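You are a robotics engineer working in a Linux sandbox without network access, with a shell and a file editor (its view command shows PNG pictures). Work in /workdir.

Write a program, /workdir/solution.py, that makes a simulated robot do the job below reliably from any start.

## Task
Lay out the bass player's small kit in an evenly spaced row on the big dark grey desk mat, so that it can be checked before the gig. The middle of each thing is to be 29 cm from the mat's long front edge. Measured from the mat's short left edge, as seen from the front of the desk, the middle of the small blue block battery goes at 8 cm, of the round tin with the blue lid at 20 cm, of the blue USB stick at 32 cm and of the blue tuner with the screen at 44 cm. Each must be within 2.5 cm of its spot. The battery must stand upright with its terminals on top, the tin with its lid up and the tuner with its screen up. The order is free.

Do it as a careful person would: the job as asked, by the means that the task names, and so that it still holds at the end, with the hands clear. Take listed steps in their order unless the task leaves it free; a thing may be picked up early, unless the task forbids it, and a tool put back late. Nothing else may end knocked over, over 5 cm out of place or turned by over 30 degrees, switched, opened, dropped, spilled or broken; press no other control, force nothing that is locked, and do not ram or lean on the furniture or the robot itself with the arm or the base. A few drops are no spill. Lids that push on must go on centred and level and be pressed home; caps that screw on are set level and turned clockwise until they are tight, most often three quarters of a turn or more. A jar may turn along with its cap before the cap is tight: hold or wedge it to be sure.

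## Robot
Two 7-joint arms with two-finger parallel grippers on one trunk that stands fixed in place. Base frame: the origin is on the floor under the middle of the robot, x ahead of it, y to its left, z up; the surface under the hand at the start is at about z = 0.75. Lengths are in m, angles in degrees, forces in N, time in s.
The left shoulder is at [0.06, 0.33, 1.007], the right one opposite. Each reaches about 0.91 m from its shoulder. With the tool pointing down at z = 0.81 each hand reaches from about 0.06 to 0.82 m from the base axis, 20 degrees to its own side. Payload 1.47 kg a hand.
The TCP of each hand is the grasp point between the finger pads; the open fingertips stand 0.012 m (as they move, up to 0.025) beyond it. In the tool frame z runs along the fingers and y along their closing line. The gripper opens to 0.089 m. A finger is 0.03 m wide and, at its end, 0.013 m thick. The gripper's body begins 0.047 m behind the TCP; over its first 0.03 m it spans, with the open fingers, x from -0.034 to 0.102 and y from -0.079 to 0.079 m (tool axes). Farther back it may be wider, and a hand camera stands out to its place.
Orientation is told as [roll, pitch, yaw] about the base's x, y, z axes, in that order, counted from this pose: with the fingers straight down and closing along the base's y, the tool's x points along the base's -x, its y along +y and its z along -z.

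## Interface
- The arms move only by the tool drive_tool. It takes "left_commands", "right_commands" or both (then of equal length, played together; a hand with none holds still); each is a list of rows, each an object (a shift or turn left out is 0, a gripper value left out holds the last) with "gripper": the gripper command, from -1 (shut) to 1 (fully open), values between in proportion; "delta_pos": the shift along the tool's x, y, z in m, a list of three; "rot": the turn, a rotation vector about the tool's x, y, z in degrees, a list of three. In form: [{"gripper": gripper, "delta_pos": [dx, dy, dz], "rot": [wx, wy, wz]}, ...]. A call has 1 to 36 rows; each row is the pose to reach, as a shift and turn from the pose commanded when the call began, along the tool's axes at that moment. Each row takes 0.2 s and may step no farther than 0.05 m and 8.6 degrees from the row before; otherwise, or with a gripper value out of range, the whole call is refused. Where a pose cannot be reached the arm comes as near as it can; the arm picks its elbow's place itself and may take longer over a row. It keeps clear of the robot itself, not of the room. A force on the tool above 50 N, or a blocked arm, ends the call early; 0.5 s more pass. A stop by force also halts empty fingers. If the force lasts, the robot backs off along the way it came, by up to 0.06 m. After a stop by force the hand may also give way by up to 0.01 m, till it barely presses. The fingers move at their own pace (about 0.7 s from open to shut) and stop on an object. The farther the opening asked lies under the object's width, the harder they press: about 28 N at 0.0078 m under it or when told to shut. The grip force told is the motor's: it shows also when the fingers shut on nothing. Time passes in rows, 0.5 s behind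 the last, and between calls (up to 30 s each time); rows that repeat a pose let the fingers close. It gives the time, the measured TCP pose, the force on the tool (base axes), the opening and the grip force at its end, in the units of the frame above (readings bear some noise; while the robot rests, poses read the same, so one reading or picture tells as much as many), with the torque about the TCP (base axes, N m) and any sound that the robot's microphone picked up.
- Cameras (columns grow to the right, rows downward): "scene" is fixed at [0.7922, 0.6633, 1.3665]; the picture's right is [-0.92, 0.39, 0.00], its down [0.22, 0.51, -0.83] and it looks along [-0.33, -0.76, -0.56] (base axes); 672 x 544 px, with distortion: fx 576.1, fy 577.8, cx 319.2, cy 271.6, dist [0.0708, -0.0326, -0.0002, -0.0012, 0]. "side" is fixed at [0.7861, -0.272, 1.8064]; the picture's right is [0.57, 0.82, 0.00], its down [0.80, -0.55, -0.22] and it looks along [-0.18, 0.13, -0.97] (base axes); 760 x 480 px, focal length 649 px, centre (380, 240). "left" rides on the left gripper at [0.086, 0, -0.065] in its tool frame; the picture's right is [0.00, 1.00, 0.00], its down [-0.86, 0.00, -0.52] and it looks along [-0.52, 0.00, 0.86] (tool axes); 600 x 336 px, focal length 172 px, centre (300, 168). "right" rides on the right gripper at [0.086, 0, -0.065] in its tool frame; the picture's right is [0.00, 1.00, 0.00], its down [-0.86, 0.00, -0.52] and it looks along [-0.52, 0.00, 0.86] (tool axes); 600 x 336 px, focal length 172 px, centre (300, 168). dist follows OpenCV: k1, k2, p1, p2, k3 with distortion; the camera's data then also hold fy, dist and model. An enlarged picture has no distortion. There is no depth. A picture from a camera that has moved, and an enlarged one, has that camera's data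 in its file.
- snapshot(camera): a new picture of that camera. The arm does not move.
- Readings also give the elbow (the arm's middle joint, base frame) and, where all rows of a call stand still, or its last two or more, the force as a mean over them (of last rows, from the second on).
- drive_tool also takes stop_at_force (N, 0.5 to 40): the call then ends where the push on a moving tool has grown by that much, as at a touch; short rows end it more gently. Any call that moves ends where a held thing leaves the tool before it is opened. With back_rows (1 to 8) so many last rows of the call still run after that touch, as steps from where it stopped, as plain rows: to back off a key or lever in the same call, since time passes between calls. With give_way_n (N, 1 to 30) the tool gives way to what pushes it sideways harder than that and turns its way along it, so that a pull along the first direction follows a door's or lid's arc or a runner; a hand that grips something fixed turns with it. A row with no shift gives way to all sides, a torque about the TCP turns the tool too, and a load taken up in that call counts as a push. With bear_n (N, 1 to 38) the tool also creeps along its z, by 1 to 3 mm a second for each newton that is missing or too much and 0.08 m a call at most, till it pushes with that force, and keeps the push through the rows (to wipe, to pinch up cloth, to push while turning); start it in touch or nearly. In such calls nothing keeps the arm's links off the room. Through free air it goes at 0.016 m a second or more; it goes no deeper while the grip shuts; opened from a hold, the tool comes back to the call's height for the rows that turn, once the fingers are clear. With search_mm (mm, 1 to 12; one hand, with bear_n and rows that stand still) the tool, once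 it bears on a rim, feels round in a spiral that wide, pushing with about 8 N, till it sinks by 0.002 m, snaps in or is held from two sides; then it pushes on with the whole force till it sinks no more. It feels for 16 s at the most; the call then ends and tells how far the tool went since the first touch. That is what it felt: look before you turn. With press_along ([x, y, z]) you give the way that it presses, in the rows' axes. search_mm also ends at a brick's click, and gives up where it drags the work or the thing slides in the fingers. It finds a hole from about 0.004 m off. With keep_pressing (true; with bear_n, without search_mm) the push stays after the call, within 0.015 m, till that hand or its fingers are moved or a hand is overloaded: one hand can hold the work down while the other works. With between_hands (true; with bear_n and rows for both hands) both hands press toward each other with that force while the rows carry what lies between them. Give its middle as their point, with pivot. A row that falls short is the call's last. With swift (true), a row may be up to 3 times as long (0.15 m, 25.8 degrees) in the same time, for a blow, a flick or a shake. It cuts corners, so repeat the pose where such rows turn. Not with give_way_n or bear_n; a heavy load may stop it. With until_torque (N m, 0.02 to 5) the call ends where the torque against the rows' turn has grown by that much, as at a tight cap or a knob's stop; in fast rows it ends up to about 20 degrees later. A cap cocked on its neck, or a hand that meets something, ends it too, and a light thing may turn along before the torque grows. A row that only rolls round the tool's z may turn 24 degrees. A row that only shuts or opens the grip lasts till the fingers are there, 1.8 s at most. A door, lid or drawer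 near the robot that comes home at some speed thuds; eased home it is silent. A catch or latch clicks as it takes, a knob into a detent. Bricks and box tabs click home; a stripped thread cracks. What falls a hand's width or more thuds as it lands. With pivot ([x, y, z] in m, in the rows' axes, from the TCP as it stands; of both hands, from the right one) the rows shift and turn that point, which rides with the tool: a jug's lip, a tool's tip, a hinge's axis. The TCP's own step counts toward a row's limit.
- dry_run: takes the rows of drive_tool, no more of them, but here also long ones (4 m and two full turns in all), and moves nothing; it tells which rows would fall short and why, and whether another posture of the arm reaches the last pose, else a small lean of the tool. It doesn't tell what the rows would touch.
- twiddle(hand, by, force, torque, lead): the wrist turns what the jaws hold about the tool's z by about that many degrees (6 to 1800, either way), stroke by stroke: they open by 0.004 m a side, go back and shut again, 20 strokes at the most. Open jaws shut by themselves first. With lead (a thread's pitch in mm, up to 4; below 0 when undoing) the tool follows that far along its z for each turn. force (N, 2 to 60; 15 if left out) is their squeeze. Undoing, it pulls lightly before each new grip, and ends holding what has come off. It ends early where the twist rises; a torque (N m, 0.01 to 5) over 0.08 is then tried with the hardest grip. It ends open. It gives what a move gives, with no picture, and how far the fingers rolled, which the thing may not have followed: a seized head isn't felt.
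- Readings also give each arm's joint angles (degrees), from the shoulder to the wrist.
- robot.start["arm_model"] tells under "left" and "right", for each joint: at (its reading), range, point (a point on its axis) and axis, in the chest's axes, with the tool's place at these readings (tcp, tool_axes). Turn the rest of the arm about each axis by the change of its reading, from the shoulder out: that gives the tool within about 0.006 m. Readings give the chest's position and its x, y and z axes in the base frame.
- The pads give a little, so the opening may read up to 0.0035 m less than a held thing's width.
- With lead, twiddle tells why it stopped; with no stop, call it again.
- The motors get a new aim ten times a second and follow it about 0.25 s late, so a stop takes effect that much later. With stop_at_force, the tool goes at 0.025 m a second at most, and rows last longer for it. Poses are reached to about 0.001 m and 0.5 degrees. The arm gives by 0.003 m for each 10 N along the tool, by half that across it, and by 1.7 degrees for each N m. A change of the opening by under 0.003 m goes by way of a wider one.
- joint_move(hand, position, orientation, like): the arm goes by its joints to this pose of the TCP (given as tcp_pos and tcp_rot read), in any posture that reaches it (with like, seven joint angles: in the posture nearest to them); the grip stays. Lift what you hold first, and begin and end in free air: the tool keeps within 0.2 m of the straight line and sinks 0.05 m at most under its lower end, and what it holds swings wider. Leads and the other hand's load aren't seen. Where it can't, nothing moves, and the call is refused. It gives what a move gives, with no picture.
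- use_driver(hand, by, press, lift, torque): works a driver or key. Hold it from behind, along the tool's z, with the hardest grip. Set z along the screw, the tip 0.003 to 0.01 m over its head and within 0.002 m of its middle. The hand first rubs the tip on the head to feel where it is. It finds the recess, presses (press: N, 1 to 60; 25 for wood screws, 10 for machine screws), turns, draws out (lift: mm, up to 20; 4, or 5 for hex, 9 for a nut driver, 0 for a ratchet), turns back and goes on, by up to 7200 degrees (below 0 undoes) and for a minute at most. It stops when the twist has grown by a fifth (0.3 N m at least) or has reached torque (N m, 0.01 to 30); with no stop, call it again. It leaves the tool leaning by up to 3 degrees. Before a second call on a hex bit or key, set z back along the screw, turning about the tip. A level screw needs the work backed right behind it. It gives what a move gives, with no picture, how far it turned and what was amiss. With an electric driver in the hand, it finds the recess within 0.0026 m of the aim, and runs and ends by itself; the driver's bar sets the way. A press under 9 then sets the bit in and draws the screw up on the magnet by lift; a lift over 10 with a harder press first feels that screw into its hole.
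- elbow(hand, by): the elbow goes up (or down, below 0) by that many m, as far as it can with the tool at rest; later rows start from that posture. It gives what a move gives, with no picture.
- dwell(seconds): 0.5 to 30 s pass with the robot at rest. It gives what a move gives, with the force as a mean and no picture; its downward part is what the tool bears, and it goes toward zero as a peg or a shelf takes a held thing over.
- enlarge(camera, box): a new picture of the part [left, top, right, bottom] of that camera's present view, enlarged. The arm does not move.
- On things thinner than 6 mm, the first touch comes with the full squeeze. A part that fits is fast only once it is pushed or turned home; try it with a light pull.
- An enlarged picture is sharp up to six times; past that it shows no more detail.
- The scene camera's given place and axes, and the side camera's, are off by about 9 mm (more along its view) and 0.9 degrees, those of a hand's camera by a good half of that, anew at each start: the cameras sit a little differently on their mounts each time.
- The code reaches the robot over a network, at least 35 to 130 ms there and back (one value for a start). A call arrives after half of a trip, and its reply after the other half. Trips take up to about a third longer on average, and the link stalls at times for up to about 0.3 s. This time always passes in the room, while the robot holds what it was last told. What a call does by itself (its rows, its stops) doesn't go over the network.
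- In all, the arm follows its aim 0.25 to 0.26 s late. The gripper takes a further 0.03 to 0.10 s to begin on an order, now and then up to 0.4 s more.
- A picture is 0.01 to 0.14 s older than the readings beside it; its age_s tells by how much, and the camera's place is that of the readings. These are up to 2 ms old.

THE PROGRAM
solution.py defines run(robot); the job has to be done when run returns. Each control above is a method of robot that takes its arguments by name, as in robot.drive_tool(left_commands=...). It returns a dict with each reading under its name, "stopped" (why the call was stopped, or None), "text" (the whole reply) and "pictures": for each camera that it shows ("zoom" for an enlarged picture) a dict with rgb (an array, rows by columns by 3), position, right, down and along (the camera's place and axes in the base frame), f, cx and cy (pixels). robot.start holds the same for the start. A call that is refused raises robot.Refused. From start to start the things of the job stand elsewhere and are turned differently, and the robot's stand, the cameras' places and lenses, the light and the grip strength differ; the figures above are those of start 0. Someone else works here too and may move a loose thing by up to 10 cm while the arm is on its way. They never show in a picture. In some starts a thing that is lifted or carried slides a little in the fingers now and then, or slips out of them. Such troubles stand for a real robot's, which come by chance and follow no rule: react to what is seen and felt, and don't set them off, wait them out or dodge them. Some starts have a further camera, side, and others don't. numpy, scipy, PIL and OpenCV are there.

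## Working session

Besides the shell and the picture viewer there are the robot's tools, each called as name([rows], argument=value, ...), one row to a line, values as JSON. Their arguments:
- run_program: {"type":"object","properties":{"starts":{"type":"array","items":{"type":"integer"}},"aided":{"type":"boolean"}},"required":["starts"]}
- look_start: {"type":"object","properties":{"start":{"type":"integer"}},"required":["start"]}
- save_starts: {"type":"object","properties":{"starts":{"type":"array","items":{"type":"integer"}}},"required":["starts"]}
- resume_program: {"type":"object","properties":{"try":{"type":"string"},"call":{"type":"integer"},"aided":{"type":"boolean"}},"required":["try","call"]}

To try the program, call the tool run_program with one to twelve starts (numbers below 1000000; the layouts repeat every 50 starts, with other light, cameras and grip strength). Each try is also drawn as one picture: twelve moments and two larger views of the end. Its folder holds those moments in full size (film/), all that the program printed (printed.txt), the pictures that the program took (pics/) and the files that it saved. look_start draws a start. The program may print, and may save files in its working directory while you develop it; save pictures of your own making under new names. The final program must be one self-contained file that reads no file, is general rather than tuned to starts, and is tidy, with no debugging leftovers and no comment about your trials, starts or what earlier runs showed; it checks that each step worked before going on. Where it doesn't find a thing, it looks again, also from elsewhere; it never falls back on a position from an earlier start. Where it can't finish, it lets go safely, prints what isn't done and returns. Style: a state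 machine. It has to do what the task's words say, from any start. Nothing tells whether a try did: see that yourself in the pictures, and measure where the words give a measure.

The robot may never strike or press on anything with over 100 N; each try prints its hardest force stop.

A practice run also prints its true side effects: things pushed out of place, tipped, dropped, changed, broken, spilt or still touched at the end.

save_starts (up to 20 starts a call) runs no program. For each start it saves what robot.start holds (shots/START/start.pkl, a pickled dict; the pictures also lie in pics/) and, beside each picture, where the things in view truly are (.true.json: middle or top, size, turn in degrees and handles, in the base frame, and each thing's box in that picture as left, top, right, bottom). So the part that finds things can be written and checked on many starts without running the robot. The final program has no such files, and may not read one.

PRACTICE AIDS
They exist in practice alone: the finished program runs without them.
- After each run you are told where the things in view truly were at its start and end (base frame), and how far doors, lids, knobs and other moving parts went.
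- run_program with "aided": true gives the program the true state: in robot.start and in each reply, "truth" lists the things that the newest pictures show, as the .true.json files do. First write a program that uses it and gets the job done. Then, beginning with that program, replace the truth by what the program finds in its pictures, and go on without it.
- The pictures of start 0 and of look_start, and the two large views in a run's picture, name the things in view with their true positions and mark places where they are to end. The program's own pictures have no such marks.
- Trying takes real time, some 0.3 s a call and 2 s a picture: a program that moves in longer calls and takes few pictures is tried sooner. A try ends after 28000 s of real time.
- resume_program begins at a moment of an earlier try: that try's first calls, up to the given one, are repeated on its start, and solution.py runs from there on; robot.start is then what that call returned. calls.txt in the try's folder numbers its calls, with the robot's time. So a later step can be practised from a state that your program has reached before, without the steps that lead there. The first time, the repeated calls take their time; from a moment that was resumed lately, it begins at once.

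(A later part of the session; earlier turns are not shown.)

```bash
cd /workdir && cat main.py | sed -n 1,480p
```

```text
"""Lay out the bass player's small kit in a row on the desk mat.

The hand cameras survey the desk: they are calibrated on what they see, the
mat's corner is measured and the clutter is mapped.  Then a state machine
(class Job) moves one thing at a time: look, reach, grasp, carry, set down,
check.  Where one hand cannot both fetch a thing and reach its spot, the thing
is set down in between for the other hand.

Lengths are in metres and angles in degrees, in the robot's base frame.
"""
import itertools
from collections import Counter
from dataclasses import dataclass, replace
from enum import Enum, auto

import cv2
import numpy as np
from scipy.optimize import least_squares
from scipy.spatial.transform import Rotation

# ------------------------------------------------------------------ the task

FROM_FRONT = 0.29
FROM_LEFT = {"tuner": 0.44, "USB stick": 0.32, "tin": 0.20, "battery": 0.08}
CLOSE_ENOUGH = 0.008    # a thing farther than this from its spot is moved again
TOLERANCE = 0.025

DESK_Z = 0.75
MAT_LENGTH, MAT_DEPTH, MAT_THICKNESS = 0.80, 0.48, 0.005
CLUTTER_HEIGHT = 0.064  # nothing within the hands' working area is taller


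@dataclass(frozen=True)
class Shape:
    """The blue body of a thing, in one of the ways that it can rest."""
    kind: str
    length: float
    width: float
    height: float
    corner: float           # radius of its corners, seen from above
    stub: float = 0.0       # plug or terminals that stand out from one end
    toppled: bool = False

    @property
    def round(self):
        return 2 * self.corner >= self.length

    @property
    def radius(self):
        return self.corner if self.round else np.hypot(self.length + self.stub, self.width) / 2


BEVEL = 0.002           # of the things' upper edges
STANDING_BATTERY = Shape("battery", 0.026, 0.0175, 0.045, 0.003)
SHAPES = {      # large things first: they are the easiest to tell apart
    "tuner": [Shape("tuner", 0.099, 0.0635, 0.017, 0.005)],
    "tin": [Shape("tin", 0.077, 0.077, 0.023, 0.0385)],
    "USB stick": [Shape("USB stick", 0.045, 0.018, 0.009, 0.004, stub=0.013),
                  Shape("USB stick", 0.045, 0.009, 0.018, 0.003, stub=0.013)],
    "battery": [STANDING_BATTERY,
                Shape("battery", 0.045, 0.026, 0.0175, 0.002, stub=0.003, toppled=True),
                Shape("battery", 0.045, 0.0175, 0.026, 0.002, stub=0.003, toppled=True)],
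}
# How much bluer than grey a thing must look; glare can make the tuner look no bluer at all.
TINTS = {"tuner": (0.16, 0.08, -0.02, -0.14), "tin": (0.2, 0.12), "USB stick": (0.2, 0.12), "battery": (0.2, 0.12)}


def heading(yaw):
    """Level unit vector(s) at the given yaw."""
    angle = np.radians(yaw)
    return np.stack([np.cos(angle), np.sin(angle)], -1)


def wrapped(angle, period=360):
    """The equivalent angle that is nearest to zero."""
    return (angle + period / 2) % period - period / 2


def at_height(xy, z):
    """Points in space from level points and their height(s)."""
    xy = np.asarray(xy, float)
    return np.concatenate([xy, np.broadcast_to(z, xy.shape[:-1])[..., None]], -1)


def distance(a, b):
    return np.linalg.norm(np.asarray(a) - b, axis=-1)


@dataclass
class Thing:
    """A thing as it was last seen."""
    shape: Shape
    body: np.ndarray        # middle of the blue body
    yaw: float              # along its length, towards the stub
    base: float             # height of the surface that it rests on
    misfit: float = 0.0     # 1 where the outline seen only just matches
    face_up: bool = True

    @property
    def middle(self):
        return self.body + heading(self.yaw) * self.shape.stub / 2

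    @property
    def top(self):
        return self.base + self.shape.height

    def place(self, along, across):
        """Level points from offsets to the body's middle in the thing's own axes."""
        along, across = np.asarray(along)[..., None], np.asarray(across)[..., None]
        return self.body + along * heading(self.yaw) + across * heading(self.yaw + 90)

    def outline(self, margin=0.0):
        """Level points round the whole thing."""
        shape, out = self.shape, heading(np.arange(7.5, 360, 15))
        inner = np.array([shape.length + shape.stub, shape.width]) / 2 - shape.corner
        along, across = (np.sign(out) * inner + out * (shape.corner + margin)).T
        return self.place(along + shape.stub / 2, across)


# ------------------------------------------------------------------- cameras

def disc(radius):
    side = 2 * max(1, round(radius)) + 1
    return cv2.getStructuringElement(cv2.MORPH_ELLIPSE, (side, side))


class View:
    """A hand camera's picture and the geometry that goes with it."""

    def __init__(self, picture, camera):
        self.camera = camera
        self.rgb = np.ascontiguousarray(picture["rgb"], np.uint8)
        self.size = np.array(self.rgb.shape[1::-1])
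        self.focal = picture["f"]
        self.centre = np.array([picture["cx"], picture["cy"]]) - 0.5
        axes = np.stack([picture["right"], picture["down"], picture["along"]], 1)
        self.told = np.array(picture["position"]), Rotation.from_matrix(axes).as_matrix()
        self.remount(camera.mount)
        smooth = cv2.GaussianBlur(self.rgb.astype(np.float32), (0, 0), 0.8)
        self.red, self.green, self.blue = cv2.split(smooth)
        self.grey = smooth.mean(2)
        self.blueness = (self.blue - self.red) / (self.blue + self.red + 20)

    def remount(self, mount):
        """Correct the camera's told place by a shift and a turn in its own axes."""
        position, axes = self.told
        self.position = position + axes @ mount[:3]
        self.axes = axes @ Rotation.from_rotvec(mount[3:]).as_matrix()

    def project(self, points):
        local = (points - self.position) @ self.axes
        return self.centre + self.focal * local[..., :2] / np.maximum(local[..., 2:], 1e-3)

    def rays(self, pixels):
        rays = at_height((pixels - self.centre) / self.focal, 1.0) @ self.axes.T
        return rays / np.linalg.norm(rays, axis=-1, keepdims=True)

    def on_level(self, pixels, z):
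        """The level points that the pixels show at height z."""
        rays = self.rays(pixels)
        reach = (z - self.position[2]) / np.minimum(rays[..., 2:], -1e-3)
        return self.position[:2] + rays[..., :2] * reach

    def pixel_size(self, point):
        return distance(point, self.position) / self.focal

    def inside(self, pixels, margin=2):
        return ((pixels >= margin) & (pixels < self.size - margin)).all(-1)

    def unhidden(self, pixels):
        """Which pixels are in the picture and clear of the open hand."""
        right, down = np.moveaxis((pixels - self.centre) / self.focal, -1, 0)
        return self.inside(pixels, 4) & ((down < 0.13) | ((abs(right) < 0.33) & (down < 0.55)))

    def sample(self, image, points):
        """The image's values at a 2-D array of points, and which of them are in sight."""
        pixels = self.project(points).astype(np.float32)
        return cv2.remap(image, pixels, None, cv2.INTER_LINEAR), self.unhidden(pixels)

    def blue_mask(self, tint=0.14):
        """Mask of the blue pixels, its border set where the colour is half-way to its surround."""
        cast = self.camera.neutral * np.clip((240 - self.grey) / 140, 0, 1)     # it fades towards white
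        sure = np.uint8((self.blueness > cast + tint) & ((self.grey < 190) | (self.blueness > 0.05)))
        tone = self.blue - self.red
        half_way = (cv2.erode(tone, disc(4)) + cv2.dilate(tone, disc(4))) / 2
        border = (cv2.dilate(sure, disc(2)) > 0) & (tone > half_way)
        return border | (cv2.erode(sure, disc(1)) > 0)

    def silhouettes(self, things, margin):
        """Mask of the pixels that the things cover."""
        mask = np.zeros(self.grey.shape, np.uint8)
        for thing in things:
            rim = thing.outline(margin)
            pixels = self.project(np.r_[at_height(rim, thing.base), at_height(rim, thing.top)])
            if self.inside(pixels).any():
                cv2.fillConvexPoly(mask, cv2.convexHull(np.rint(pixels).astype(np.int32)), 1)
        return mask > 0


class Camera:
    """What has been learnt about one hand's camera."""

    def __init__(self):
        self.mount = np.zeros(6)    # error of its told place
        self.neutral = 0.0          # blueness with which it shows the grey mat


def landmarks(view):
    """Distinct points of a view: their pixels, rough places and descriptors."""
    step, z = 0.0015, DESK_Z + 0.02
    ticks = np.arange(-0.4, 0.4, step)
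    grid = view.position[:2] + np.stack(np.meshgrid(ticks, ticks, indexing="ij"), -1)
    grey = cv2.cvtColor(view.rgb, cv2.COLOR_RGB2GRAY)
    from_above, in_sight = view.sample(np.uint8(255 * (grey / 255) ** 0.7), at_height(grid, z))
    sift = cv2.SIFT_create(1500, contrastThreshold=0.015)
    points, descriptors = sift.detectAndCompute(from_above, np.uint8(in_sight))
    places = grid[0, 0] + step * (np.reshape([p.pt[::-1] for p in points], (-1, 2)) - 0.25)
    return view.project(at_height(places, z)), places, descriptors


def calibrate(views):
    """Find the cameras' mounts at which all rays to one landmark meet; False if they do not."""
    cameras = list(dict.fromkeys(view.camera for view in views))
    marks = {view: landmarks(view) for view in views}
    pairs = []
    for a, b in itertools.combinations(views, 2):
        (pixels_a, places_a, looks_a), (pixels_b, places_b, looks_b) = marks[a], marks[b]
        if min(len(places_a), len(places_b)) < 2:
            continue
        near = np.uint8(distance(places_a[:, None], places_b) < 0.06)
        matches = [(m[0].queryIdx, m[0].trainIdx)
                   for m in cv2.BFMatcher().knnMatch(looks_a, looks_b, 2, near)
                   if len(m) == 2 and m[0].distance < min(250, 0.7 * m[1].distance)]
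        if matches:
            in_a, in_b = np.transpose(matches)
            pairs.append((a, b, pixels_a[in_a], pixels_b[in_b]))
    if not pairs:
        return False

    def misses(mounts):
        for camera, mount in zip(cameras, mounts.reshape(-1, 6)):
            camera.mount = mount.copy()
        for view in views:
            view.remount(view.camera.mount)
        gaps = []
        for a, b, pixels_a, pixels_b in pairs:
            normal = np.cross(a.rays(pixels_a), b.rays(pixels_b))
            gaps.append(normal @ (b.position - a.position) / np.maximum(distance(normal, 0), 0.05))
        return np.concatenate(gaps)

    spread = np.tile(np.repeat([0.005, 0.009], 3), len(cameras))
    mounts = np.zeros_like(spread)
    for scale in (0.004, 0.0006):
        mounts = least_squares(lambda m: np.r_[misses(m) / scale, m / spread], mounts,
                               loss="cauchy", x_scale=0.005).x
    gaps = abs(misses(mounts))      # those of many millimetres belong to false matches
    return (gaps < 0.001).sum() > max(100, 0.6 * (gaps < 0.005).sum())


# ------------------------------------------------------- the mat and the desk

CELL = 0.002
GRID = np.stack(np.meshgrid(np.arange(0.20, 0.96, CELL), np.arange(-0.76, 0.70, CELL),
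                            indexing="ij"), -1)


def cell_of(xy):
    """Row and column indices of level points in GRID."""
    index = np.clip(np.rint((xy - GRID[0, 0]) / CELL), 0, np.array(GRID.shape[:2]) - 1).astype(int)
    return index[..., 0], index[..., 1]


@dataclass
class Mat:
    """The mat, by its front left corner and the direction from its front edge to its back."""
    corner: np.ndarray
    yaw: float

    def place(self, from_front, from_left):
        from_front, from_left = np.asarray(from_front)[..., None], np.asarray(from_left)[..., None]
        return self.corner + from_front * heading(self.yaw) + from_left * heading(self.yaw - 90)

    def from_front(self, xy):
        return (xy - self.corner) @ heading(self.yaw)

    def from_left(self, xy):
        return (xy - self.corner) @ heading(self.yaw - 90)

    def inset(self, xy):
        """How far points lie inside the mat's edge; negative outside."""
        front, left = self.from_front(xy), self.from_left(xy)
        return np.minimum.reduce([front, left, MAT_DEPTH - front, MAT_LENGTH - left])

    def surface(self, xy):
        return DESK_Z + MAT_THICKNESS * (self.inset(xy) > 0)

    def spot(self, kind):
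        """Where a thing is to go.

        The mat may lie a little askew.  Measuring square to its edges then gives another
        point than measuring square to the desk from its outermost corners; the spot lies
        between the two, so that it is right by either.
        """
        by_mat = self.place(FROM_FRONT, FROM_LEFT[kind])
        corners = self.place([0, 0, MAT_DEPTH], [0, MAT_LENGTH, 0])
        by_desk = [corners[:, 0].min() + FROM_FRONT, corners[:, 1].max() - FROM_LEFT[kind]]
        shift = (by_desk - by_mat) / 2
        return by_mat + shift * min(1.0, 0.4 * TOLERANCE / max(distance(shift, 0), 1e-6))


def mat_edges(views):
    """Maps of where the views agree on a step from wood to dark: backwards, and rightwards."""
    steps = []
    for view in views:
        red, in_sight = view.sample(view.red, at_height(GRID, DESK_Z + MAT_THICKNESS / 2))
        red[~in_sight | (distance(GRID, view.position[:2]) > 0.4)] = np.nan
        sides = [(np.roll(red, 2, 0), np.roll(red, -2, 0)), (np.roll(red, -2, 1), np.roll(red, 2, 1))]
        steps.append([(wood - dark) / (wood + dark + 60) for wood, dark in sides])
    steps = np.sort(steps, axis=0)
    count = np.isfinite(steps).sum(0)
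    agreed = np.take_along_axis(steps, count[None] // 3, 0)[0]
    return np.where(count >= 2, np.clip(agreed - 0.1, 0, None), 0).astype(np.float32)


def find_mat(views):
    """The mat as the views show it, or None."""
    front, left = mat_edges(views)
    middle, reach = GRID.mean((0, 1)), int(0.4 / CELL)
    ticks = np.arange(-0.65, 0.65, CELL)
    best, mat = 0, None
    for yaw in np.arange(-20, 21):
        places = Mat(middle, yaw).place(ticks[:, None], ticks[None, :])
        cells = cell_of(places)
        along_front = np.cumsum(np.minimum(front[cells], 0.15), axis=1)
        along_left = np.cumsum(np.minimum(left[cells], 0.15), axis=0)
        ahead = np.minimum(np.arange(len(ticks)) + reach, len(ticks) - 1)
        behind = np.maximum(np.arange(len(ticks)) - reach // 2, 0)
        # Both edges must run on from the corner, and neither may run on past it.
        front_score = along_front[:, ahead] - 2 * along_front + along_front[:, behind]
        left_score = along_left[ahead] - 2 * along_left + along_left[behind]
        score = np.maximum(front_score, 0) * np.maximum(left_score, 0)
        if score.max() > best:
            best, mat = score.max(), Mat(places.reshape(-1, 2)[score.argmax()], yaw)
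    if mat is None:
        return None

    for band in (0.012, 0.007):
        on_front = (abs(mat.from_front(GRID)) < band) & (abs(mat.from_left(GRID) - 0.25) < 0.22) & (front > 0)
        on_left = (abs(mat.from_left(GRID)) < band) & (abs(mat.from_front(GRID) - 0.22) < 0.19) & (left > 0)
        if min(on_front.any(0).sum(), on_left.any(1).sum()) * CELL < 0.1:
            return None

        def misses(guess):
            trial = Mat(guess[:2], guess[2])
            return np.r_[trial.from_front(GRID[on_front]) * front[on_front],
                         trial.from_left(GRID[on_left]) * left[on_left]] / CELL

        fitted = least_squares(misses, [*mat.corner, mat.yaw], x_scale=[CELL, CELL, 1]).x
        mat = Mat(fitted[:2], fitted[2])
    return mat


def learn_neutral(views, mat):
    """Let each camera learn its colour cast from the grey mat."""
    places = at_height(mat.place(*np.mgrid[0.02:0.4:0.005, 0.02:0.45:0.005]), DESK_Z)
    for camera in {view.camera for view in views}:
        samples = [view.sample(view.blueness, places) for view in views if view.camera is camera]
        camera.neutral = np.median(np.concatenate([values[in_sight] for values, in_sight in samples]))


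class Clutter:
    """What else stands on the desk: space is free where views see bare desk or mat through it."""
    LEVELS = np.array([0.005, 0.02, 0.035, 0.05])

    def __init__(self, mat):
        self.mat = mat
        self.seen = np.zeros((len(self.LEVELS), *GRID.shape[:2]), np.float32)
        self.free = np.zeros_like(self.seen)

    def bare(self, view):
        """Mask of the pixels that show bare wood or bare mat."""
        pixels = np.stack(np.meshgrid(*map(np.arange, view.size)), -1)
        inset = self.mat.inset(view.on_level(pixels, DESK_Z))
        tint = cv2.GaussianBlur(view.blueness, (0, 0), 1.5) - view.camera.neutral
        on_mat = (inset > 0) & view.unhidden(pixels)
        mat_grey = np.median(view.grey[on_mat]) if on_mat.sum() > 2000 else 50
        like_mat = (view.grey < 1.5 * mat_grey + 25) & (tint > -0.07 - 2.5 / (view.grey + 1)) & (tint < 0.2)
        like_wood = (view.red - view.blue > 35) & (view.green > 0.3 * view.red) & (view.red > 80)
        brightest, darkest = cv2.dilate(view.red, disc(2)), cv2.erode(view.red, disc(2))
        bare = np.where(inset > 0, like_mat & (brightest - darkest < 0.45 * brightest + 15),
                        like_wood & (brightest - darkest < 0.2 * brightest + 10))
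        edge = abs(inset) < 0.004 + 3 * view.pixel_size(at_height(view.position[:2], DESK_Z))
        bare |= edge & (like_mat | like_wood | (view.red - view.blue > 15))
        solid = cv2.morphologyEx(np.uint8(~bare), cv2.MORPH_CLOSE, disc(3))
        return cv2.morphologyEx(solid, cv2.MORPH_OPEN, disc(1)) == 0

    def add(self, view, things):
        bare = np.float32(self.bare(view) | view.silhouettes(things, 0.01))
        slant = distance(GRID, view.position[:2]) / (view.position[2] - DESK_Z)
        weight = np.where(slant < 1.3, (1 + slant ** 2) ** -3, 0)
        for level, seen, free in zip(self.LEVELS, self.seen, self.free):
            values, in_sight = view.sample(bare, at_height(GRID, DESK_Z + level))
            seen += in_sight * weight
            free += in_sight * weight * values

    def heights(self, things):
        """Map of the height above the desk of the mat, the clutter and the given things."""
        solid = self.free <= 0.5 * self.seen
        heights = self.mat.surface(GRID) - DESK_Z
        for top, cells in zip([*self.LEVELS[1:], CLUTTER_HEIGHT], solid):
            heights[cv2.morphologyEx(cv2.medianBlur(np.uint8(cells), 3), cv2.MORPH_CLOSE, disc(3)) > 0] = top
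        heights[self.mat.from_front(GRID) < 0] = 0
        for thing in things:
            covered = np.zeros(heights.shape, np.uint8)
            cv2.fillConvexPoly(covered, np.int32(np.stack(cell_of(thing.outline())[::-1], -1)), 1)
            heights = np.maximum(heights, covered * (thing.top + 0.003 - DESK_Z))
        return heights


# ------------------------------------------------------------ finding things

DIRECTIONS = heading(np.arange(0, 360, 7.5))


def fit_outline(view, hull, shape, mat):
    """The thing of this shape that best explains a blue patch's hull, or None.

    In every direction the patch must reach as far as the top face does, and no farther
    than the whole body; the sides may or may not look blue.
    """
    base = mat.surface(view.on_level(hull, DESK_Z + shape.height).mean(0))
    top = base + shape.height
    rim = view.on_level(hull, top)
    reach = (rim @ DIRECTIONS.T).max(0)
    spans = reach + np.roll(reach, len(reach) // 2)
    if not (0.7 * shape.width - 0.003 < spans.min() < 1.2 * shape.width + shape.height
            and 0.8 * shape.length < spans.max() < 2.2 * shape.radius + 1.5 * shape.height):
        return None
    nadir = DIRECTIONS @ view.position[:2]
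    at_bevel, at_base = (view.position[2] - top) / (view.position[2] - np.array([top - BEVEL, base]))
    slant = distance(rim.mean(0), view.position[:2]) / (view.position[2] - top)
    noise = 0.0008 + 0.001 * slant + 0.6 * view.pixel_size(at_height(rim.mean(0), top))

    def misses(guess):
        x, y, yaw, bleed = guess
        body = (DIRECTIONS @ [x, y] + shape.corner + bleed
                + abs(DIRECTIONS @ heading(yaw)) * (shape.length / 2 - shape.corner)
                + abs(DIRECTIONS @ heading(yaw + 90)) * (shape.width / 2 - shape.corner))
        face = np.maximum(body - BEVEL, nadir + at_bevel * (body - nadir))
        whole = np.maximum(face, nadir + at_base * (body - nadir))
        outside = reach - np.clip(reach, face, whole)
        return np.r_[0.85 * outside + 0.15 * (reach - whole), 3 * bleed] / noise

    middle = 2 * reach @ DIRECTIONS / len(reach)
    guesses = [np.array([*middle, yaw, 0]) for yaw in ([0] if shape.round else range(0, 180, 15))]
    guesses.sort(key=lambda guess: misses(guess).std())
    fit = min((least_squares(misses, guess, loss="soft_l1", x_scale=[0.001, 0.001, 3, 0.001], max_nfev=20)
               for guess in guesses[:3]), key=lambda result: result.cost)
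    misfit = np.sqrt(np.mean(fit.fun ** 2))
    return Thing(shape, fit.x[:2], wrapped(fit.x[2]), float(base), misfit) if misfit < 1 else None


def patches(mask):
    """The outer contours of a mask's connected parts."""
    contours, links = cv2.findContours(np.uint8(mask), cv2.RETR_CCOMP, cv2.CHAIN_APPROX_NONE)
    return [contour for i, contour in enumerate(contours) if links[0, i, 3] < 0]


def cores(patch, radius, size):
    """The thick parts of a patch, for things that touch each other in the picture."""
    def filled(contour):
        return cv2.drawContours(np.zeros(size, np.uint8), [contour], 0, 1, cv2.FILLED)

    whole = filled(patch)
    return [cv2.findNonZero(whole & cv2.dilate(filled(core), disc(1.4 * radius)))
            for core in patches(cv2.erode(whole, disc(radius))) if len(core) >= 12]


def candidates(view, kind, others, mat, near, within):
    """Everything in a view, within a distance of a place, that has the outline of a kind."""
```

```bash
cd /workdir && sed -n 480,930p main.py
```

```text
    """Everything in a view, within a distance of a place, that has the outline of a kind."""
    def explain(patch):
        hull = cv2.convexHull(patch)[:, 0]
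        if not view.inside(hull).all():
            return []
        fits = [fit_outline(view, hull, shape, mat) for shape in SHAPES[kind]]
        fits = [fit for fit in fits if fit and distance(fit.middle, near) < within]
        return sorted(fits, key=lambda fit: fit.misfit + 0.25 * SHAPES[kind].index(fit.shape) ** 0.5)[:1]

    found = []
    for tint in TINTS[kind]:
        mask = view.blue_mask(tint) & ~view.silhouettes(others, 0.002)
        for patch in patches(cv2.morphologyEx(np.uint8(mask), cv2.MORPH_CLOSE, disc(1))):
            place = at_height(view.on_level(patch.mean((0, 1)), DESK_Z + 0.02), DESK_Z + 0.02)
            width = SHAPES[kind][0].width / view.pixel_size(place)
            if distance(place[:2], near) < within + 0.08 and cv2.contourArea(patch) > 0.4 * width ** 2:
                found += explain(patch) or [fit for core in cores(patch, width / 3, mask.shape)
                                            for fit in explain(core)]
        if found:
            break
    return found


def find_in_survey(views, mat, known):
    """The known things, and those of the rest on whose places several views agree."""
    things = dict(known)
    for kind in (kind for kind in SHAPES if kind not in known):
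        found = [(view, fit) for view in views
                 for fit in candidates(view, kind, things.values(), mat, view.position[:2], 0.35)]
        groups = [[(view, other) for view, other in found
                   if other.shape == fit.shape and distance(other.body, fit.body) < 0.008]
                  for _, fit in found]
        best = max(groups, key=lambda group: sum(1.2 - fit.misfit for _, fit in group), default=[])
        if len(best) >= 2:
            view, fit = min(best, key=lambda entry: distance(entry[0].position[:2], entry[1].body))
            things[kind] = with_details(view, fit, None)
    return things


def blue_share(view, thing):
    """How much of the rim of a thing's top face is blue in a view; what is hidden counts as blue."""
    rim = thing.body + (replace(thing, shape=replace(thing.shape, stub=0)).outline(-0.003) - thing.body)
    rim = np.r_[rim, (rim + np.roll(rim, 1, 0)) / 2]
    blue, in_sight = view.sample(np.float32(view.blue_mask()), at_height(rim, thing.top)[None])
    return np.where(in_sight, blue, 1).mean()


def in_place(view, thing, others, mat, tolerance):
    """Whether a view shows the thing where it was last seen."""
    found = [fit for fit in candidates(view, thing.shape.kind, others, mat, thing.middle, 0.12)
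             if fit.shape == thing.shape]
    if not found:       # glare or a finger may have spoilt its outline
        return blue_share(view, thing) > 0.65
    swing = 0 if thing.shape.round else np.radians(thing.shape.length / 4)
    return any(distance(fit.body, thing.body) + swing * abs(wrapped(fit.yaw - thing.yaw, 180)) < tolerance
               for fit in found)


def stub_contrast(view, thing):
    """How much the place of a thing's stub differs from the ground on either side of it."""
    shape = thing.shape
    along = shape.length / 2 + shape.stub * np.linspace(0.3, 0.9, 5)[:, None]

    def colour(across):
        points = at_height(thing.place(along, across[None]), thing.base + 0.7 * shape.height)
        return np.array([view.sample(view.blueness, points)[0].mean(),
                         np.log(view.sample(view.grey, points)[0].mean() + 10)])

    half = shape.width / 2
    stub = colour(np.linspace(-0.5, 0.5, 9) * half)
    flanks = [colour(side * (half + np.linspace(0.003, 0.007, 5))) for side in (-1, 1)]
    return min(4 * abs(stub[0] - tint) + max(0, stub[1] - light) for tint, light in flanks)


def terminal_marks(view, battery):
    """How patchy a toppled battery's forward end looks; a middling value if it is out of sight."""
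    shape, middling = battery.shape, 0.07
    way = view.position - at_height(battery.place(shape.length / 2, 0), battery.top)
    if way[:2] @ heading(battery.yaw) < 0.25 * way[2]:
        return middling
    across, up = np.mgrid[-0.3:0.3:25j, 0.22:0.75:25j]
    face = at_height(battery.place(shape.length / 2, across * shape.width), battery.base + up * shape.height)
    colours, in_sight = view.sample(np.log(np.dstack([view.red, view.green, view.blue]) + 20), face)
    # The plain end may mirror the desk, but its colour changes smoothly.
    trends = np.stack([np.ones_like(up), up, up ** 2, across, across * up], -1).reshape(-1, 5)
    unexplained = np.linalg.lstsq(trends, colours.reshape(-1, 3), rcond=None)[1]
    return np.sqrt(unexplained.mean() / len(trends)) if in_sight.all() else middling


def with_details(view, thing, before):
    """The thing with the end that its stub is at, and with whether it is the right way up."""
    shape = thing.shape
    if shape.stub:
        turned = replace(thing, yaw=thing.yaw + 180)
        evidence = stub_contrast(view, thing) - stub_contrast(view, turned)
        if before and before.shape == shape:
            evidence += 0.15 * heading(thing.yaw) @ heading(before.yaw)
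        return thing if evidence >= 0 else turned
    along, across = np.mgrid[-0.35:0.35:25j, -0.3:0.3:15j]
    face = at_height(thing.place(along * shape.length, across * shape.width), thing.top)
    blue = view.sample(np.float32(view.blue_mask()), face)[0].mean()
    # The tin's lid is mostly blue; a screen or terminals break up the blue of the others.
    return replace(thing, face_up=bool(blue > 0.5 if shape.round else blue < 0.95))


# ---------------------------------------------------------------------- arms
# A pose is [x, y, z, yaw, lean].  The fingers close at right angles to the yaw's
# heading, and a lean about that line raises the camera's side of the hand.

UPPER_ARM, FOREARM = 0.297, 0.351
FULL_GAP = 0.089
POINTING_DOWN = np.diag([-1.0, 1.0, -1.0])
CAMERA_PLACE = np.array([0.086, 0.0, -0.065])
CAMERA_AXES = np.array([[0.0, 1.0, 0.0], [-0.856, 0.0, -0.518], [-0.518, 0.0, 0.856]]).T
PICTURE_SIZE, PICTURE_FOCAL = np.array([600, 336]), 172
SAFE_Z = DESK_Z + CLUTTER_HEIGHT + 0.021    # the hand travels freely above this
MAX_TWIST = 145         # of the wrist, to either side of its middle
MIN_SLACK = 0.012
TOUCH_FORCE = 3.5


class Trouble(Exception):
    """A step did not go as commanded."""


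def tool_axes(yaw, lean):
    yaw, lean = np.broadcast_arrays(yaw, np.radians(lean))
    x = at_height(-heading(yaw) * np.cos(lean)[..., None], np.sin(lean))
    y = at_height(heading(yaw + 90), 0.0)
    return np.stack([x, y, np.cross(x, y)], -1)


def carried(poses, points):
    """Where points that ride with the tool are at each pose."""
    return poses[..., None, :3] + points @ np.swapaxes(tool_axes(poses[..., 3], poses[..., 4]), -1, -2)


def raised(poses, lift):
    return poses + np.multiply.outer(lift, [0, 0, 1, 0, 0])


def fingertip(gap):
    """How far the fingertips stand beyond the TCP; they swing on links 56 mm long."""
    return np.sqrt(0.056 ** 2 - ((gap - 0.017) / 2) ** 2) - 0.0307


def hand_outline(gap):
    """Points on the underside of the hand, in tool axes, with a margin under all but the fingers."""
    tip, half = fingertip(gap), gap / 2
    parts = [([-0.016, 0, 0.016], [half + 0.003, half + 0.013], tip),
             ([-0.016, 0, 0.016], [half + 0.018], tip - 0.02),
             ([-0.016, 0.016], [half + 0.025], tip - 0.04),
             ([-0.016, 0.016], [half + 0.031], tip - 0.055),
             ([-0.008, 0.008], [0.065, 0.085], -0.041),         # knuckles
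             ([-0.026, 0.026], [0.016, 0.05], -0.041),          # palm
             ([-0.056], [0.014, 0.04], -0.075),
             ([0.074, 0.104], [0.014, 0.04], -0.06),            # camera
             ([-0.065, 0.065], [0.02, 0.05], -0.13)]            # wrist
    return np.array([[x, side * y, z] for xs, ys, z in parts for x in xs for y in ys for side in (-1, 1)])


def clear_of_desk(pose):
    """The pose, raised until the whole hand is above everything on the desk."""
    return raised(pose, max(0.0, SAFE_Z - carried(pose, hand_outline(0.02))[:, 2].min()))


class Arm:
    """One arm with its gripper and its camera."""

    def __init__(self, robot, side):
        self.robot, self.side = robot, side
        self.sign = 1 if side == "left" else -1
        self.shoulder = np.array([0.06, 0.33 * self.sign, 1.007])
        self.camera = Camera()
        self.position, self.axes = np.zeros(3), POINTING_DOWN
        self.parked = False
        self.note(robot.start)

    def note(self, reply, trust=1.0):
        """Take in the readings, drawing the commanded pose towards the measured one."""
        turn = Rotation.from_euler("xyz", reply[f"{self.side}_tcp_rot"], degrees=True)
        error = Rotation.from_matrix(self.axes.T @ turn.as_matrix() @ POINTING_DOWN).as_rotvec()
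        self.axes = self.axes @ Rotation.from_rotvec(trust * error).as_matrix()
        self.position = self.position + trust * (reply[f"{self.side}_tcp_pos"] - self.position)
        self.gap = reply[f"{self.side}_finger_gap"]
        self.squeeze = reply[f"{self.side}_grip_force"]
        self.joints = np.array(reply[f"{self.side}_joint angles"])

    def bearing(self, points):
        """Direction of points from the shoulder."""
        return np.degrees(np.arctan2(points[..., 1] - self.shoulder[1], points[..., 0] - self.shoulder[0]))

    def twist(self, poses):
        """How far poses turn the wrist from its middle, at which the camera faces the shoulder."""
        return wrapped(poses[..., 3] - self.bearing(poses) - 180)

    def wrist(self, poses):
        """The way from the shoulder to the wrist, along the tool and across it."""
        along = tool_axes(poses[..., 3], poses[..., 4])[..., 2]
        way = poses[..., :3] - 0.247 * along - self.shoulder
        axial = (way * along).sum(-1)
        return axial, distance(way, axial[..., None] * along) - 0.076

    def slack(self, poses):
        """How much farther the arm could stretch at the poses."""
        return UPPER_ARM + FOREARM - np.hypot(*self.wrist(poses))

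    def bend(self, poses):
        """Roughly the wrist's bend at the poses; a straight wrist steers badly."""
        axial, radial = self.wrist(poses)
        span = np.hypot(axial, radial)
        forearm = np.arccos(np.clip((FOREARM ** 2 + span ** 2 - UPPER_ARM ** 2) / (2 * FOREARM * span), -1, 1))
        return np.degrees(np.arctan2(radial, axial) - forearm) - 12

    def unwound(self, pose):
        """The pose with the one yaw, of all that mean the same, that the wrist can turn to."""
        return np.array([*pose[:3], self.bearing(pose) + 180 + self.twist(pose), pose[4]])

    @property
    def pose(self):
        yaw = np.degrees(np.arctan2(-self.axes[0, 1], self.axes[1, 1]))
        by_joint = self.bearing(self.position) + 180 + self.sign * self.joints[6]
        lean = np.degrees(np.arcsin(self.axes[2, 0]))
        return np.array([*self.position, by_joint + wrapped(yaw - by_joint), lean])

    def path(self, poses, step, turn):
        """Evenly spaced poses from the present one through the given ones."""
        path = [self.pose]
        for pose in map(self.unwound, poses):
            change = pose - path[-1]
            count = max(1, int(np.ceil(max(distance(change[:3], 0) / step, np.hypot(*change[3:]) / turn))))
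            path.extend(np.linspace(path[-1], pose, count + 1)[1:])
        return path[1:]

    def commands(self, path, gap=None):
        grip = {} if gap is None else {"gripper": float(np.clip(2 * gap / FULL_GAP - 1, -1, 1))}
        rows = [{"delta_pos": ((pose[:3] - self.position) @ self.axes).tolist(),
                 "rot": Rotation.from_matrix(self.axes.T @ tool_axes(*pose[3:])).as_rotvec(degrees=True).tolist(),
                 **grip} for pose in path]
        return {f"{self.side}_commands": rows}

    def can_follow(self, poses):
        return "fall short" not in self.robot.dry_run(**self.commands(self.path(poses, 0.5, 60)))["text"]

    def follow(self, poses, step=0.04, gap=None, **options):
        """Move through the poses; returns whether a move with stop_at_force was stopped."""
        self.parked = False
        path = self.path(poses, step, 7.5)
        for first in range(0, len(path), 22):
            part = path[first:first + 22]
            reply = self.robot.drive_tool(**self.commands(part + part[-1:], gap), **options)
            missed = distance(reply[f"{self.side}_tcp_pos"], part[-1][:3]) > 0.012
            if reply["stopped"] or missed or "bear_n" in options:
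                self.note(reply)
            else:
                self.position, self.axes = part[-1][:3], tool_axes(*part[-1][3:])
                self.note(reply, trust=0.3)
            if reply["stopped"] and "stop_at_force" in options:
                return True
            if reply["stopped"] or missed:
                raise Trouble(reply["stopped"] or f"the {self.side} hand fell short")
        return False

    def feel_down(self, pose, step=0.01):
        """Go down to the pose, stopping at a touch; returns whether there was one."""
        return self.follow([pose], step, stop_at_force=TOUCH_FORCE)

    def set_gap(self, gap):
        self.note(self.robot.drive_tool(**self.commands([self.pose] * 4, gap)), trust=0.3)

    def rise(self):
        """Go straight up out of the clutter."""
        pose = clear_of_desk(self.pose)
        if pose[2] > self.position[2] + 0.005:
            self.follow([pose], 0.02)

    def within_reach(self, pose):
        """The pose, drawn in towards the shoulder as far as it has to be."""
        pose = np.array(pose, float)
        while self.slack(pose) < MIN_SLACK + 0.005:
            pose[:2] -= 0.005 * heading(self.bearing(pose))
        return pose

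    def view_from(self, xy, height, yaw=None, lean=15):
        """Bring the camera to a height above a place on the desk, or as near as it comes."""
        yaw = self.bearing(xy) + 180 if yaw is None else yaw
        position = at_height(xy, DESK_Z + height) - tool_axes(yaw, lean) @ CAMERA_PLACE
        pose = self.within_reach([*position, yaw, lean])
        pose[3] = self.bearing(pose) + 180 + np.clip(self.twist(pose), -MAX_TWIST, MAX_TWIST)
        self.rise()
        self.follow([self.within_reach(pose)], gap=FULL_GAP)

    def snapshot(self):
        return View(self.robot.snapshot(camera=self.side)["pictures"][self.side], self.camera)

    def close_up(self, point, zoom):
        """An enlarged picture round a point."""
        local = ((point - self.position) @ self.axes - CAMERA_PLACE) @ CAMERA_AXES
        half = PICTURE_SIZE / (2 * zoom)
        middle = np.clip(PICTURE_SIZE / 2 + PICTURE_FOCAL * local[:2] / local[2], half, PICTURE_SIZE - half)
        box = np.rint(np.r_[middle - half, middle + half]).astype(int).tolist()
        return View(self.robot.enlarge(camera=self.side, box=box)["pictures"]["zoom"], self.camera)

    def park(self):
        """Withdraw to the side, out of the other arm's way, and take up the elbow-up posture."""
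        if self.parked:
            return
        self.rise()
        if self.position[2] < 0.98:
            self.follow([self.within_reach(raised(self.pose, 1.0 - self.position[2]))])
        place = np.array([0.52, 0.62 * self.sign, 1.05])
        bearing = self.bearing(place)
        try:
            self.note(self.robot.joint_move(hand=self.side, position=place.tolist(),
                                            orientation=[0, 0, float(wrapped(bearing + 180))],
                                            like=[float(-self.sign * bearing), 20, 0, 90, 0, 70, 0]))
        except self.robot.Refused:
            pass
        if distance(self.position, place) > 0.02:
            self.follow([np.array([*place, bearing + 180, 0])])
        self.parked = True


# ------------------------------------------------------------------ planning
# Costs are rough measures of risk; setting a thing down on the way costs STOPOVER.

STOPOVER = 2.0
SQUEEZE = 0.012         # the gap is commanded this far under a thing's width
LEANS = (0, 10, 20, 30)


@dataclass(frozen=True)
class Stance:
    """How the hand stands to a resting thing that it grips."""
    shape: Shape
    width: float    # between the pads
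    turn: float     # the hand's yaw less the thing's
    lean: float
    ahead: float    # of the TCP from the thing's middle, along the hand's heading
    above: float    # of the TCP from the surface

    def poses(self, middles, yaws, bases):
        yaws = np.asarray(yaws) + self.turn
        x, y = np.moveaxis(middles + self.ahead * heading(yaws), -1, 0)
        return np.stack(np.broadcast_arrays(x, y, bases + self.above, yaws, self.lean), -1)

    def load(self):
        """Points all over the thing's top and bottom, in tool axes."""
        rim = Thing(self.shape, -heading(-self.turn) * self.shape.stub / 2, -self.turn, 0).outline()
        rim = np.r_[rim, (rim + np.roll(rim, 1, 0)) / 2]
        spread = np.concatenate([rim, rim[::3] / 2, [[0, 0]]])
        points = np.r_[at_height(spread, 0.0), at_height(rim[::3], self.shape.height)]
        return (points - [self.ahead, 0, self.above]) @ tool_axes(0, self.lean)


@dataclass(frozen=True)
class Grip:
    pick: Stance
    put: Stance
    cost: float


def stance_on(shape, turn, lean, clearance):
    """The stance with the fingertips at a clearance and the pads' hold centred on the thing."""
    width = shape.length if turn % 180 else shape.width
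    pad = np.mgrid[-0.015:0.015:31j, 0:0:1j, -0.04:0:41j].reshape(3, -1).T + [0, 0, fingertip(width)]
    pad = pad @ tool_axes(0, lean).T
    above = clearance - pad[:, 2].min()
    return Stance(shape, width, turn, lean, -pad[pad[:, 2] + above < shape.height, 0].mean(), above)


def plain_grips(shape):
    """Grips that set a thing down the way it was picked up."""
    clearance = min(0.008, shape.height / 6)
    clearances = {clearance: 0, clearance + MAT_THICKNESS: 0.02 / shape.height}
    if shape == STANDING_BATTERY:
        turns, clearances = {0: 0, 90: 0.4}, {clearance: 0, 0.028: 0.8}
    else:
        turns = {0: 0}
    for turn, lean, clearance in itertools.product(turns, LEANS, clearances):
        stance = stance_on(shape, turn, lean, clearance)
        yield Grip(stance, stance, turns[turn] + clearances[clearance] + (lean / 28) ** 3)


def righting_grips(shape):
    """Grips that come at a toppled battery from its terminals and stand it up by a quarter turn."""
    for turn, lean in ((0, 50), (0, 44), (180, -38)):
        pick = stance_on(shape, turn, lean, 0.002)
        side = np.sign(lean)
        pick = replace(pick, ahead=pick.ahead + side * 0.006)
        put = Stance(STANDING_BATTERY, pick.width, 0 if pick.width == STANDING_BATTERY.width else 90,
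                     lean - side * 90, ahead=-side * (pick.above - shape.height / 2),
                     above=side * pick.ahead + (shape.length + shape.stub) / 2)
        yield Grip(pick, put, 0 if side > 0 else 1)


def grips_for(shape):
    return [*plain_grips(shape), *(righting_grips(shape) if shape.toppled else [])]


@dataclass
class Move:
    """One trip of a thing in one hand; without a grip, the thing is slid along the desk."""
    arm: Arm
    grip: Grip
    start: np.ndarray
    end: np.ndarray
    result: Thing       # how the thing is expected to rest afterwards
    strain: float       # cost of getting hold of it
    gaps: tuple = (0.0, 0.0)    # to come down with, and to let go with


class Planner:
    """Chooses how to move one thing, among the clutter and the other things."""
    LAYER = 0.005

    def __init__(self, arms, mat, heights, mishaps, handicaps):
        self.arms, self.mat, self.heights, self.mishaps = arms, mat, heights, mishaps
        self.handicaps = handicaps      # for each arm, the cost of being the one to begin
        self.layers = []
        for level in np.arange(0, CLUTTER_HEIGHT + 2 * self.LAYER, self.LAYER):
            free = np.uint8(heights < level + 1e-4)
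            outside, inside = (cv2.distanceTransform(m, cv2.DIST_L2, 5) for m in (free, 1 - free))
            self.layers.append(CELL * (outside - inside))
        self.layers = np.array(self.layers)

    def room(self, points):
        """How far a set of points (the last but one axis) is from anything as high as they are."""
        layer = np.floor((points[..., 2] - DESK_Z - 0.001) / self.LAYER).astype(int)
        room = self.layers[(np.clip(layer, 0, len(self.layers) - 1), *cell_of(points[..., :2]))]
        return np.where(layer < 0, -1, room).min(-1)

    def crowding(self, poses, gap):
        """Cost of the room that the hand has at the poses."""
        room = self.room(carried(poses, hand_outline(gap)))
        cost = np.maximum(0.012 / np.maximum(room, 0.002) - 0.4, 0) + 1000 * np.maximum(0.002 - room, 0)
        return np.where(room > -0.004, cost, np.inf)

    def effort(self, arm, poses):
        """Cost for an arm of coming down to the poses."""
        slack = np.minimum(arm.slack(poses), arm.slack(raised(poses, 0.09)))
        twist = abs(arm.twist(poses)) / MAX_TWIST
        cost = (0.3 * twist ** 2 + 6 * np.maximum(twist - 0.85, 0) + 10 * np.maximum(0.04 - slack, 0)
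                + 0.15 * np.maximum(10 - arm.bend(poses), 0))
        for culprit, pose in self.mishaps:
            cost = cost + 2.0 * ((culprit is arm) & (distance(poses[..., :2], pose[:2]) < 0.02)
                                 & (abs(wrapped(poses[..., 3] - pose[3])) < 20) & (poses[..., 4] == pose[4]))
        return np.where((slack > MIN_SLACK) & (twist < 1), cost, np.inf)

    def rate(self, stance, middles, yaws):
        """The hand's poses for a thing at these places and yaws, and their costs for each arm."""
```

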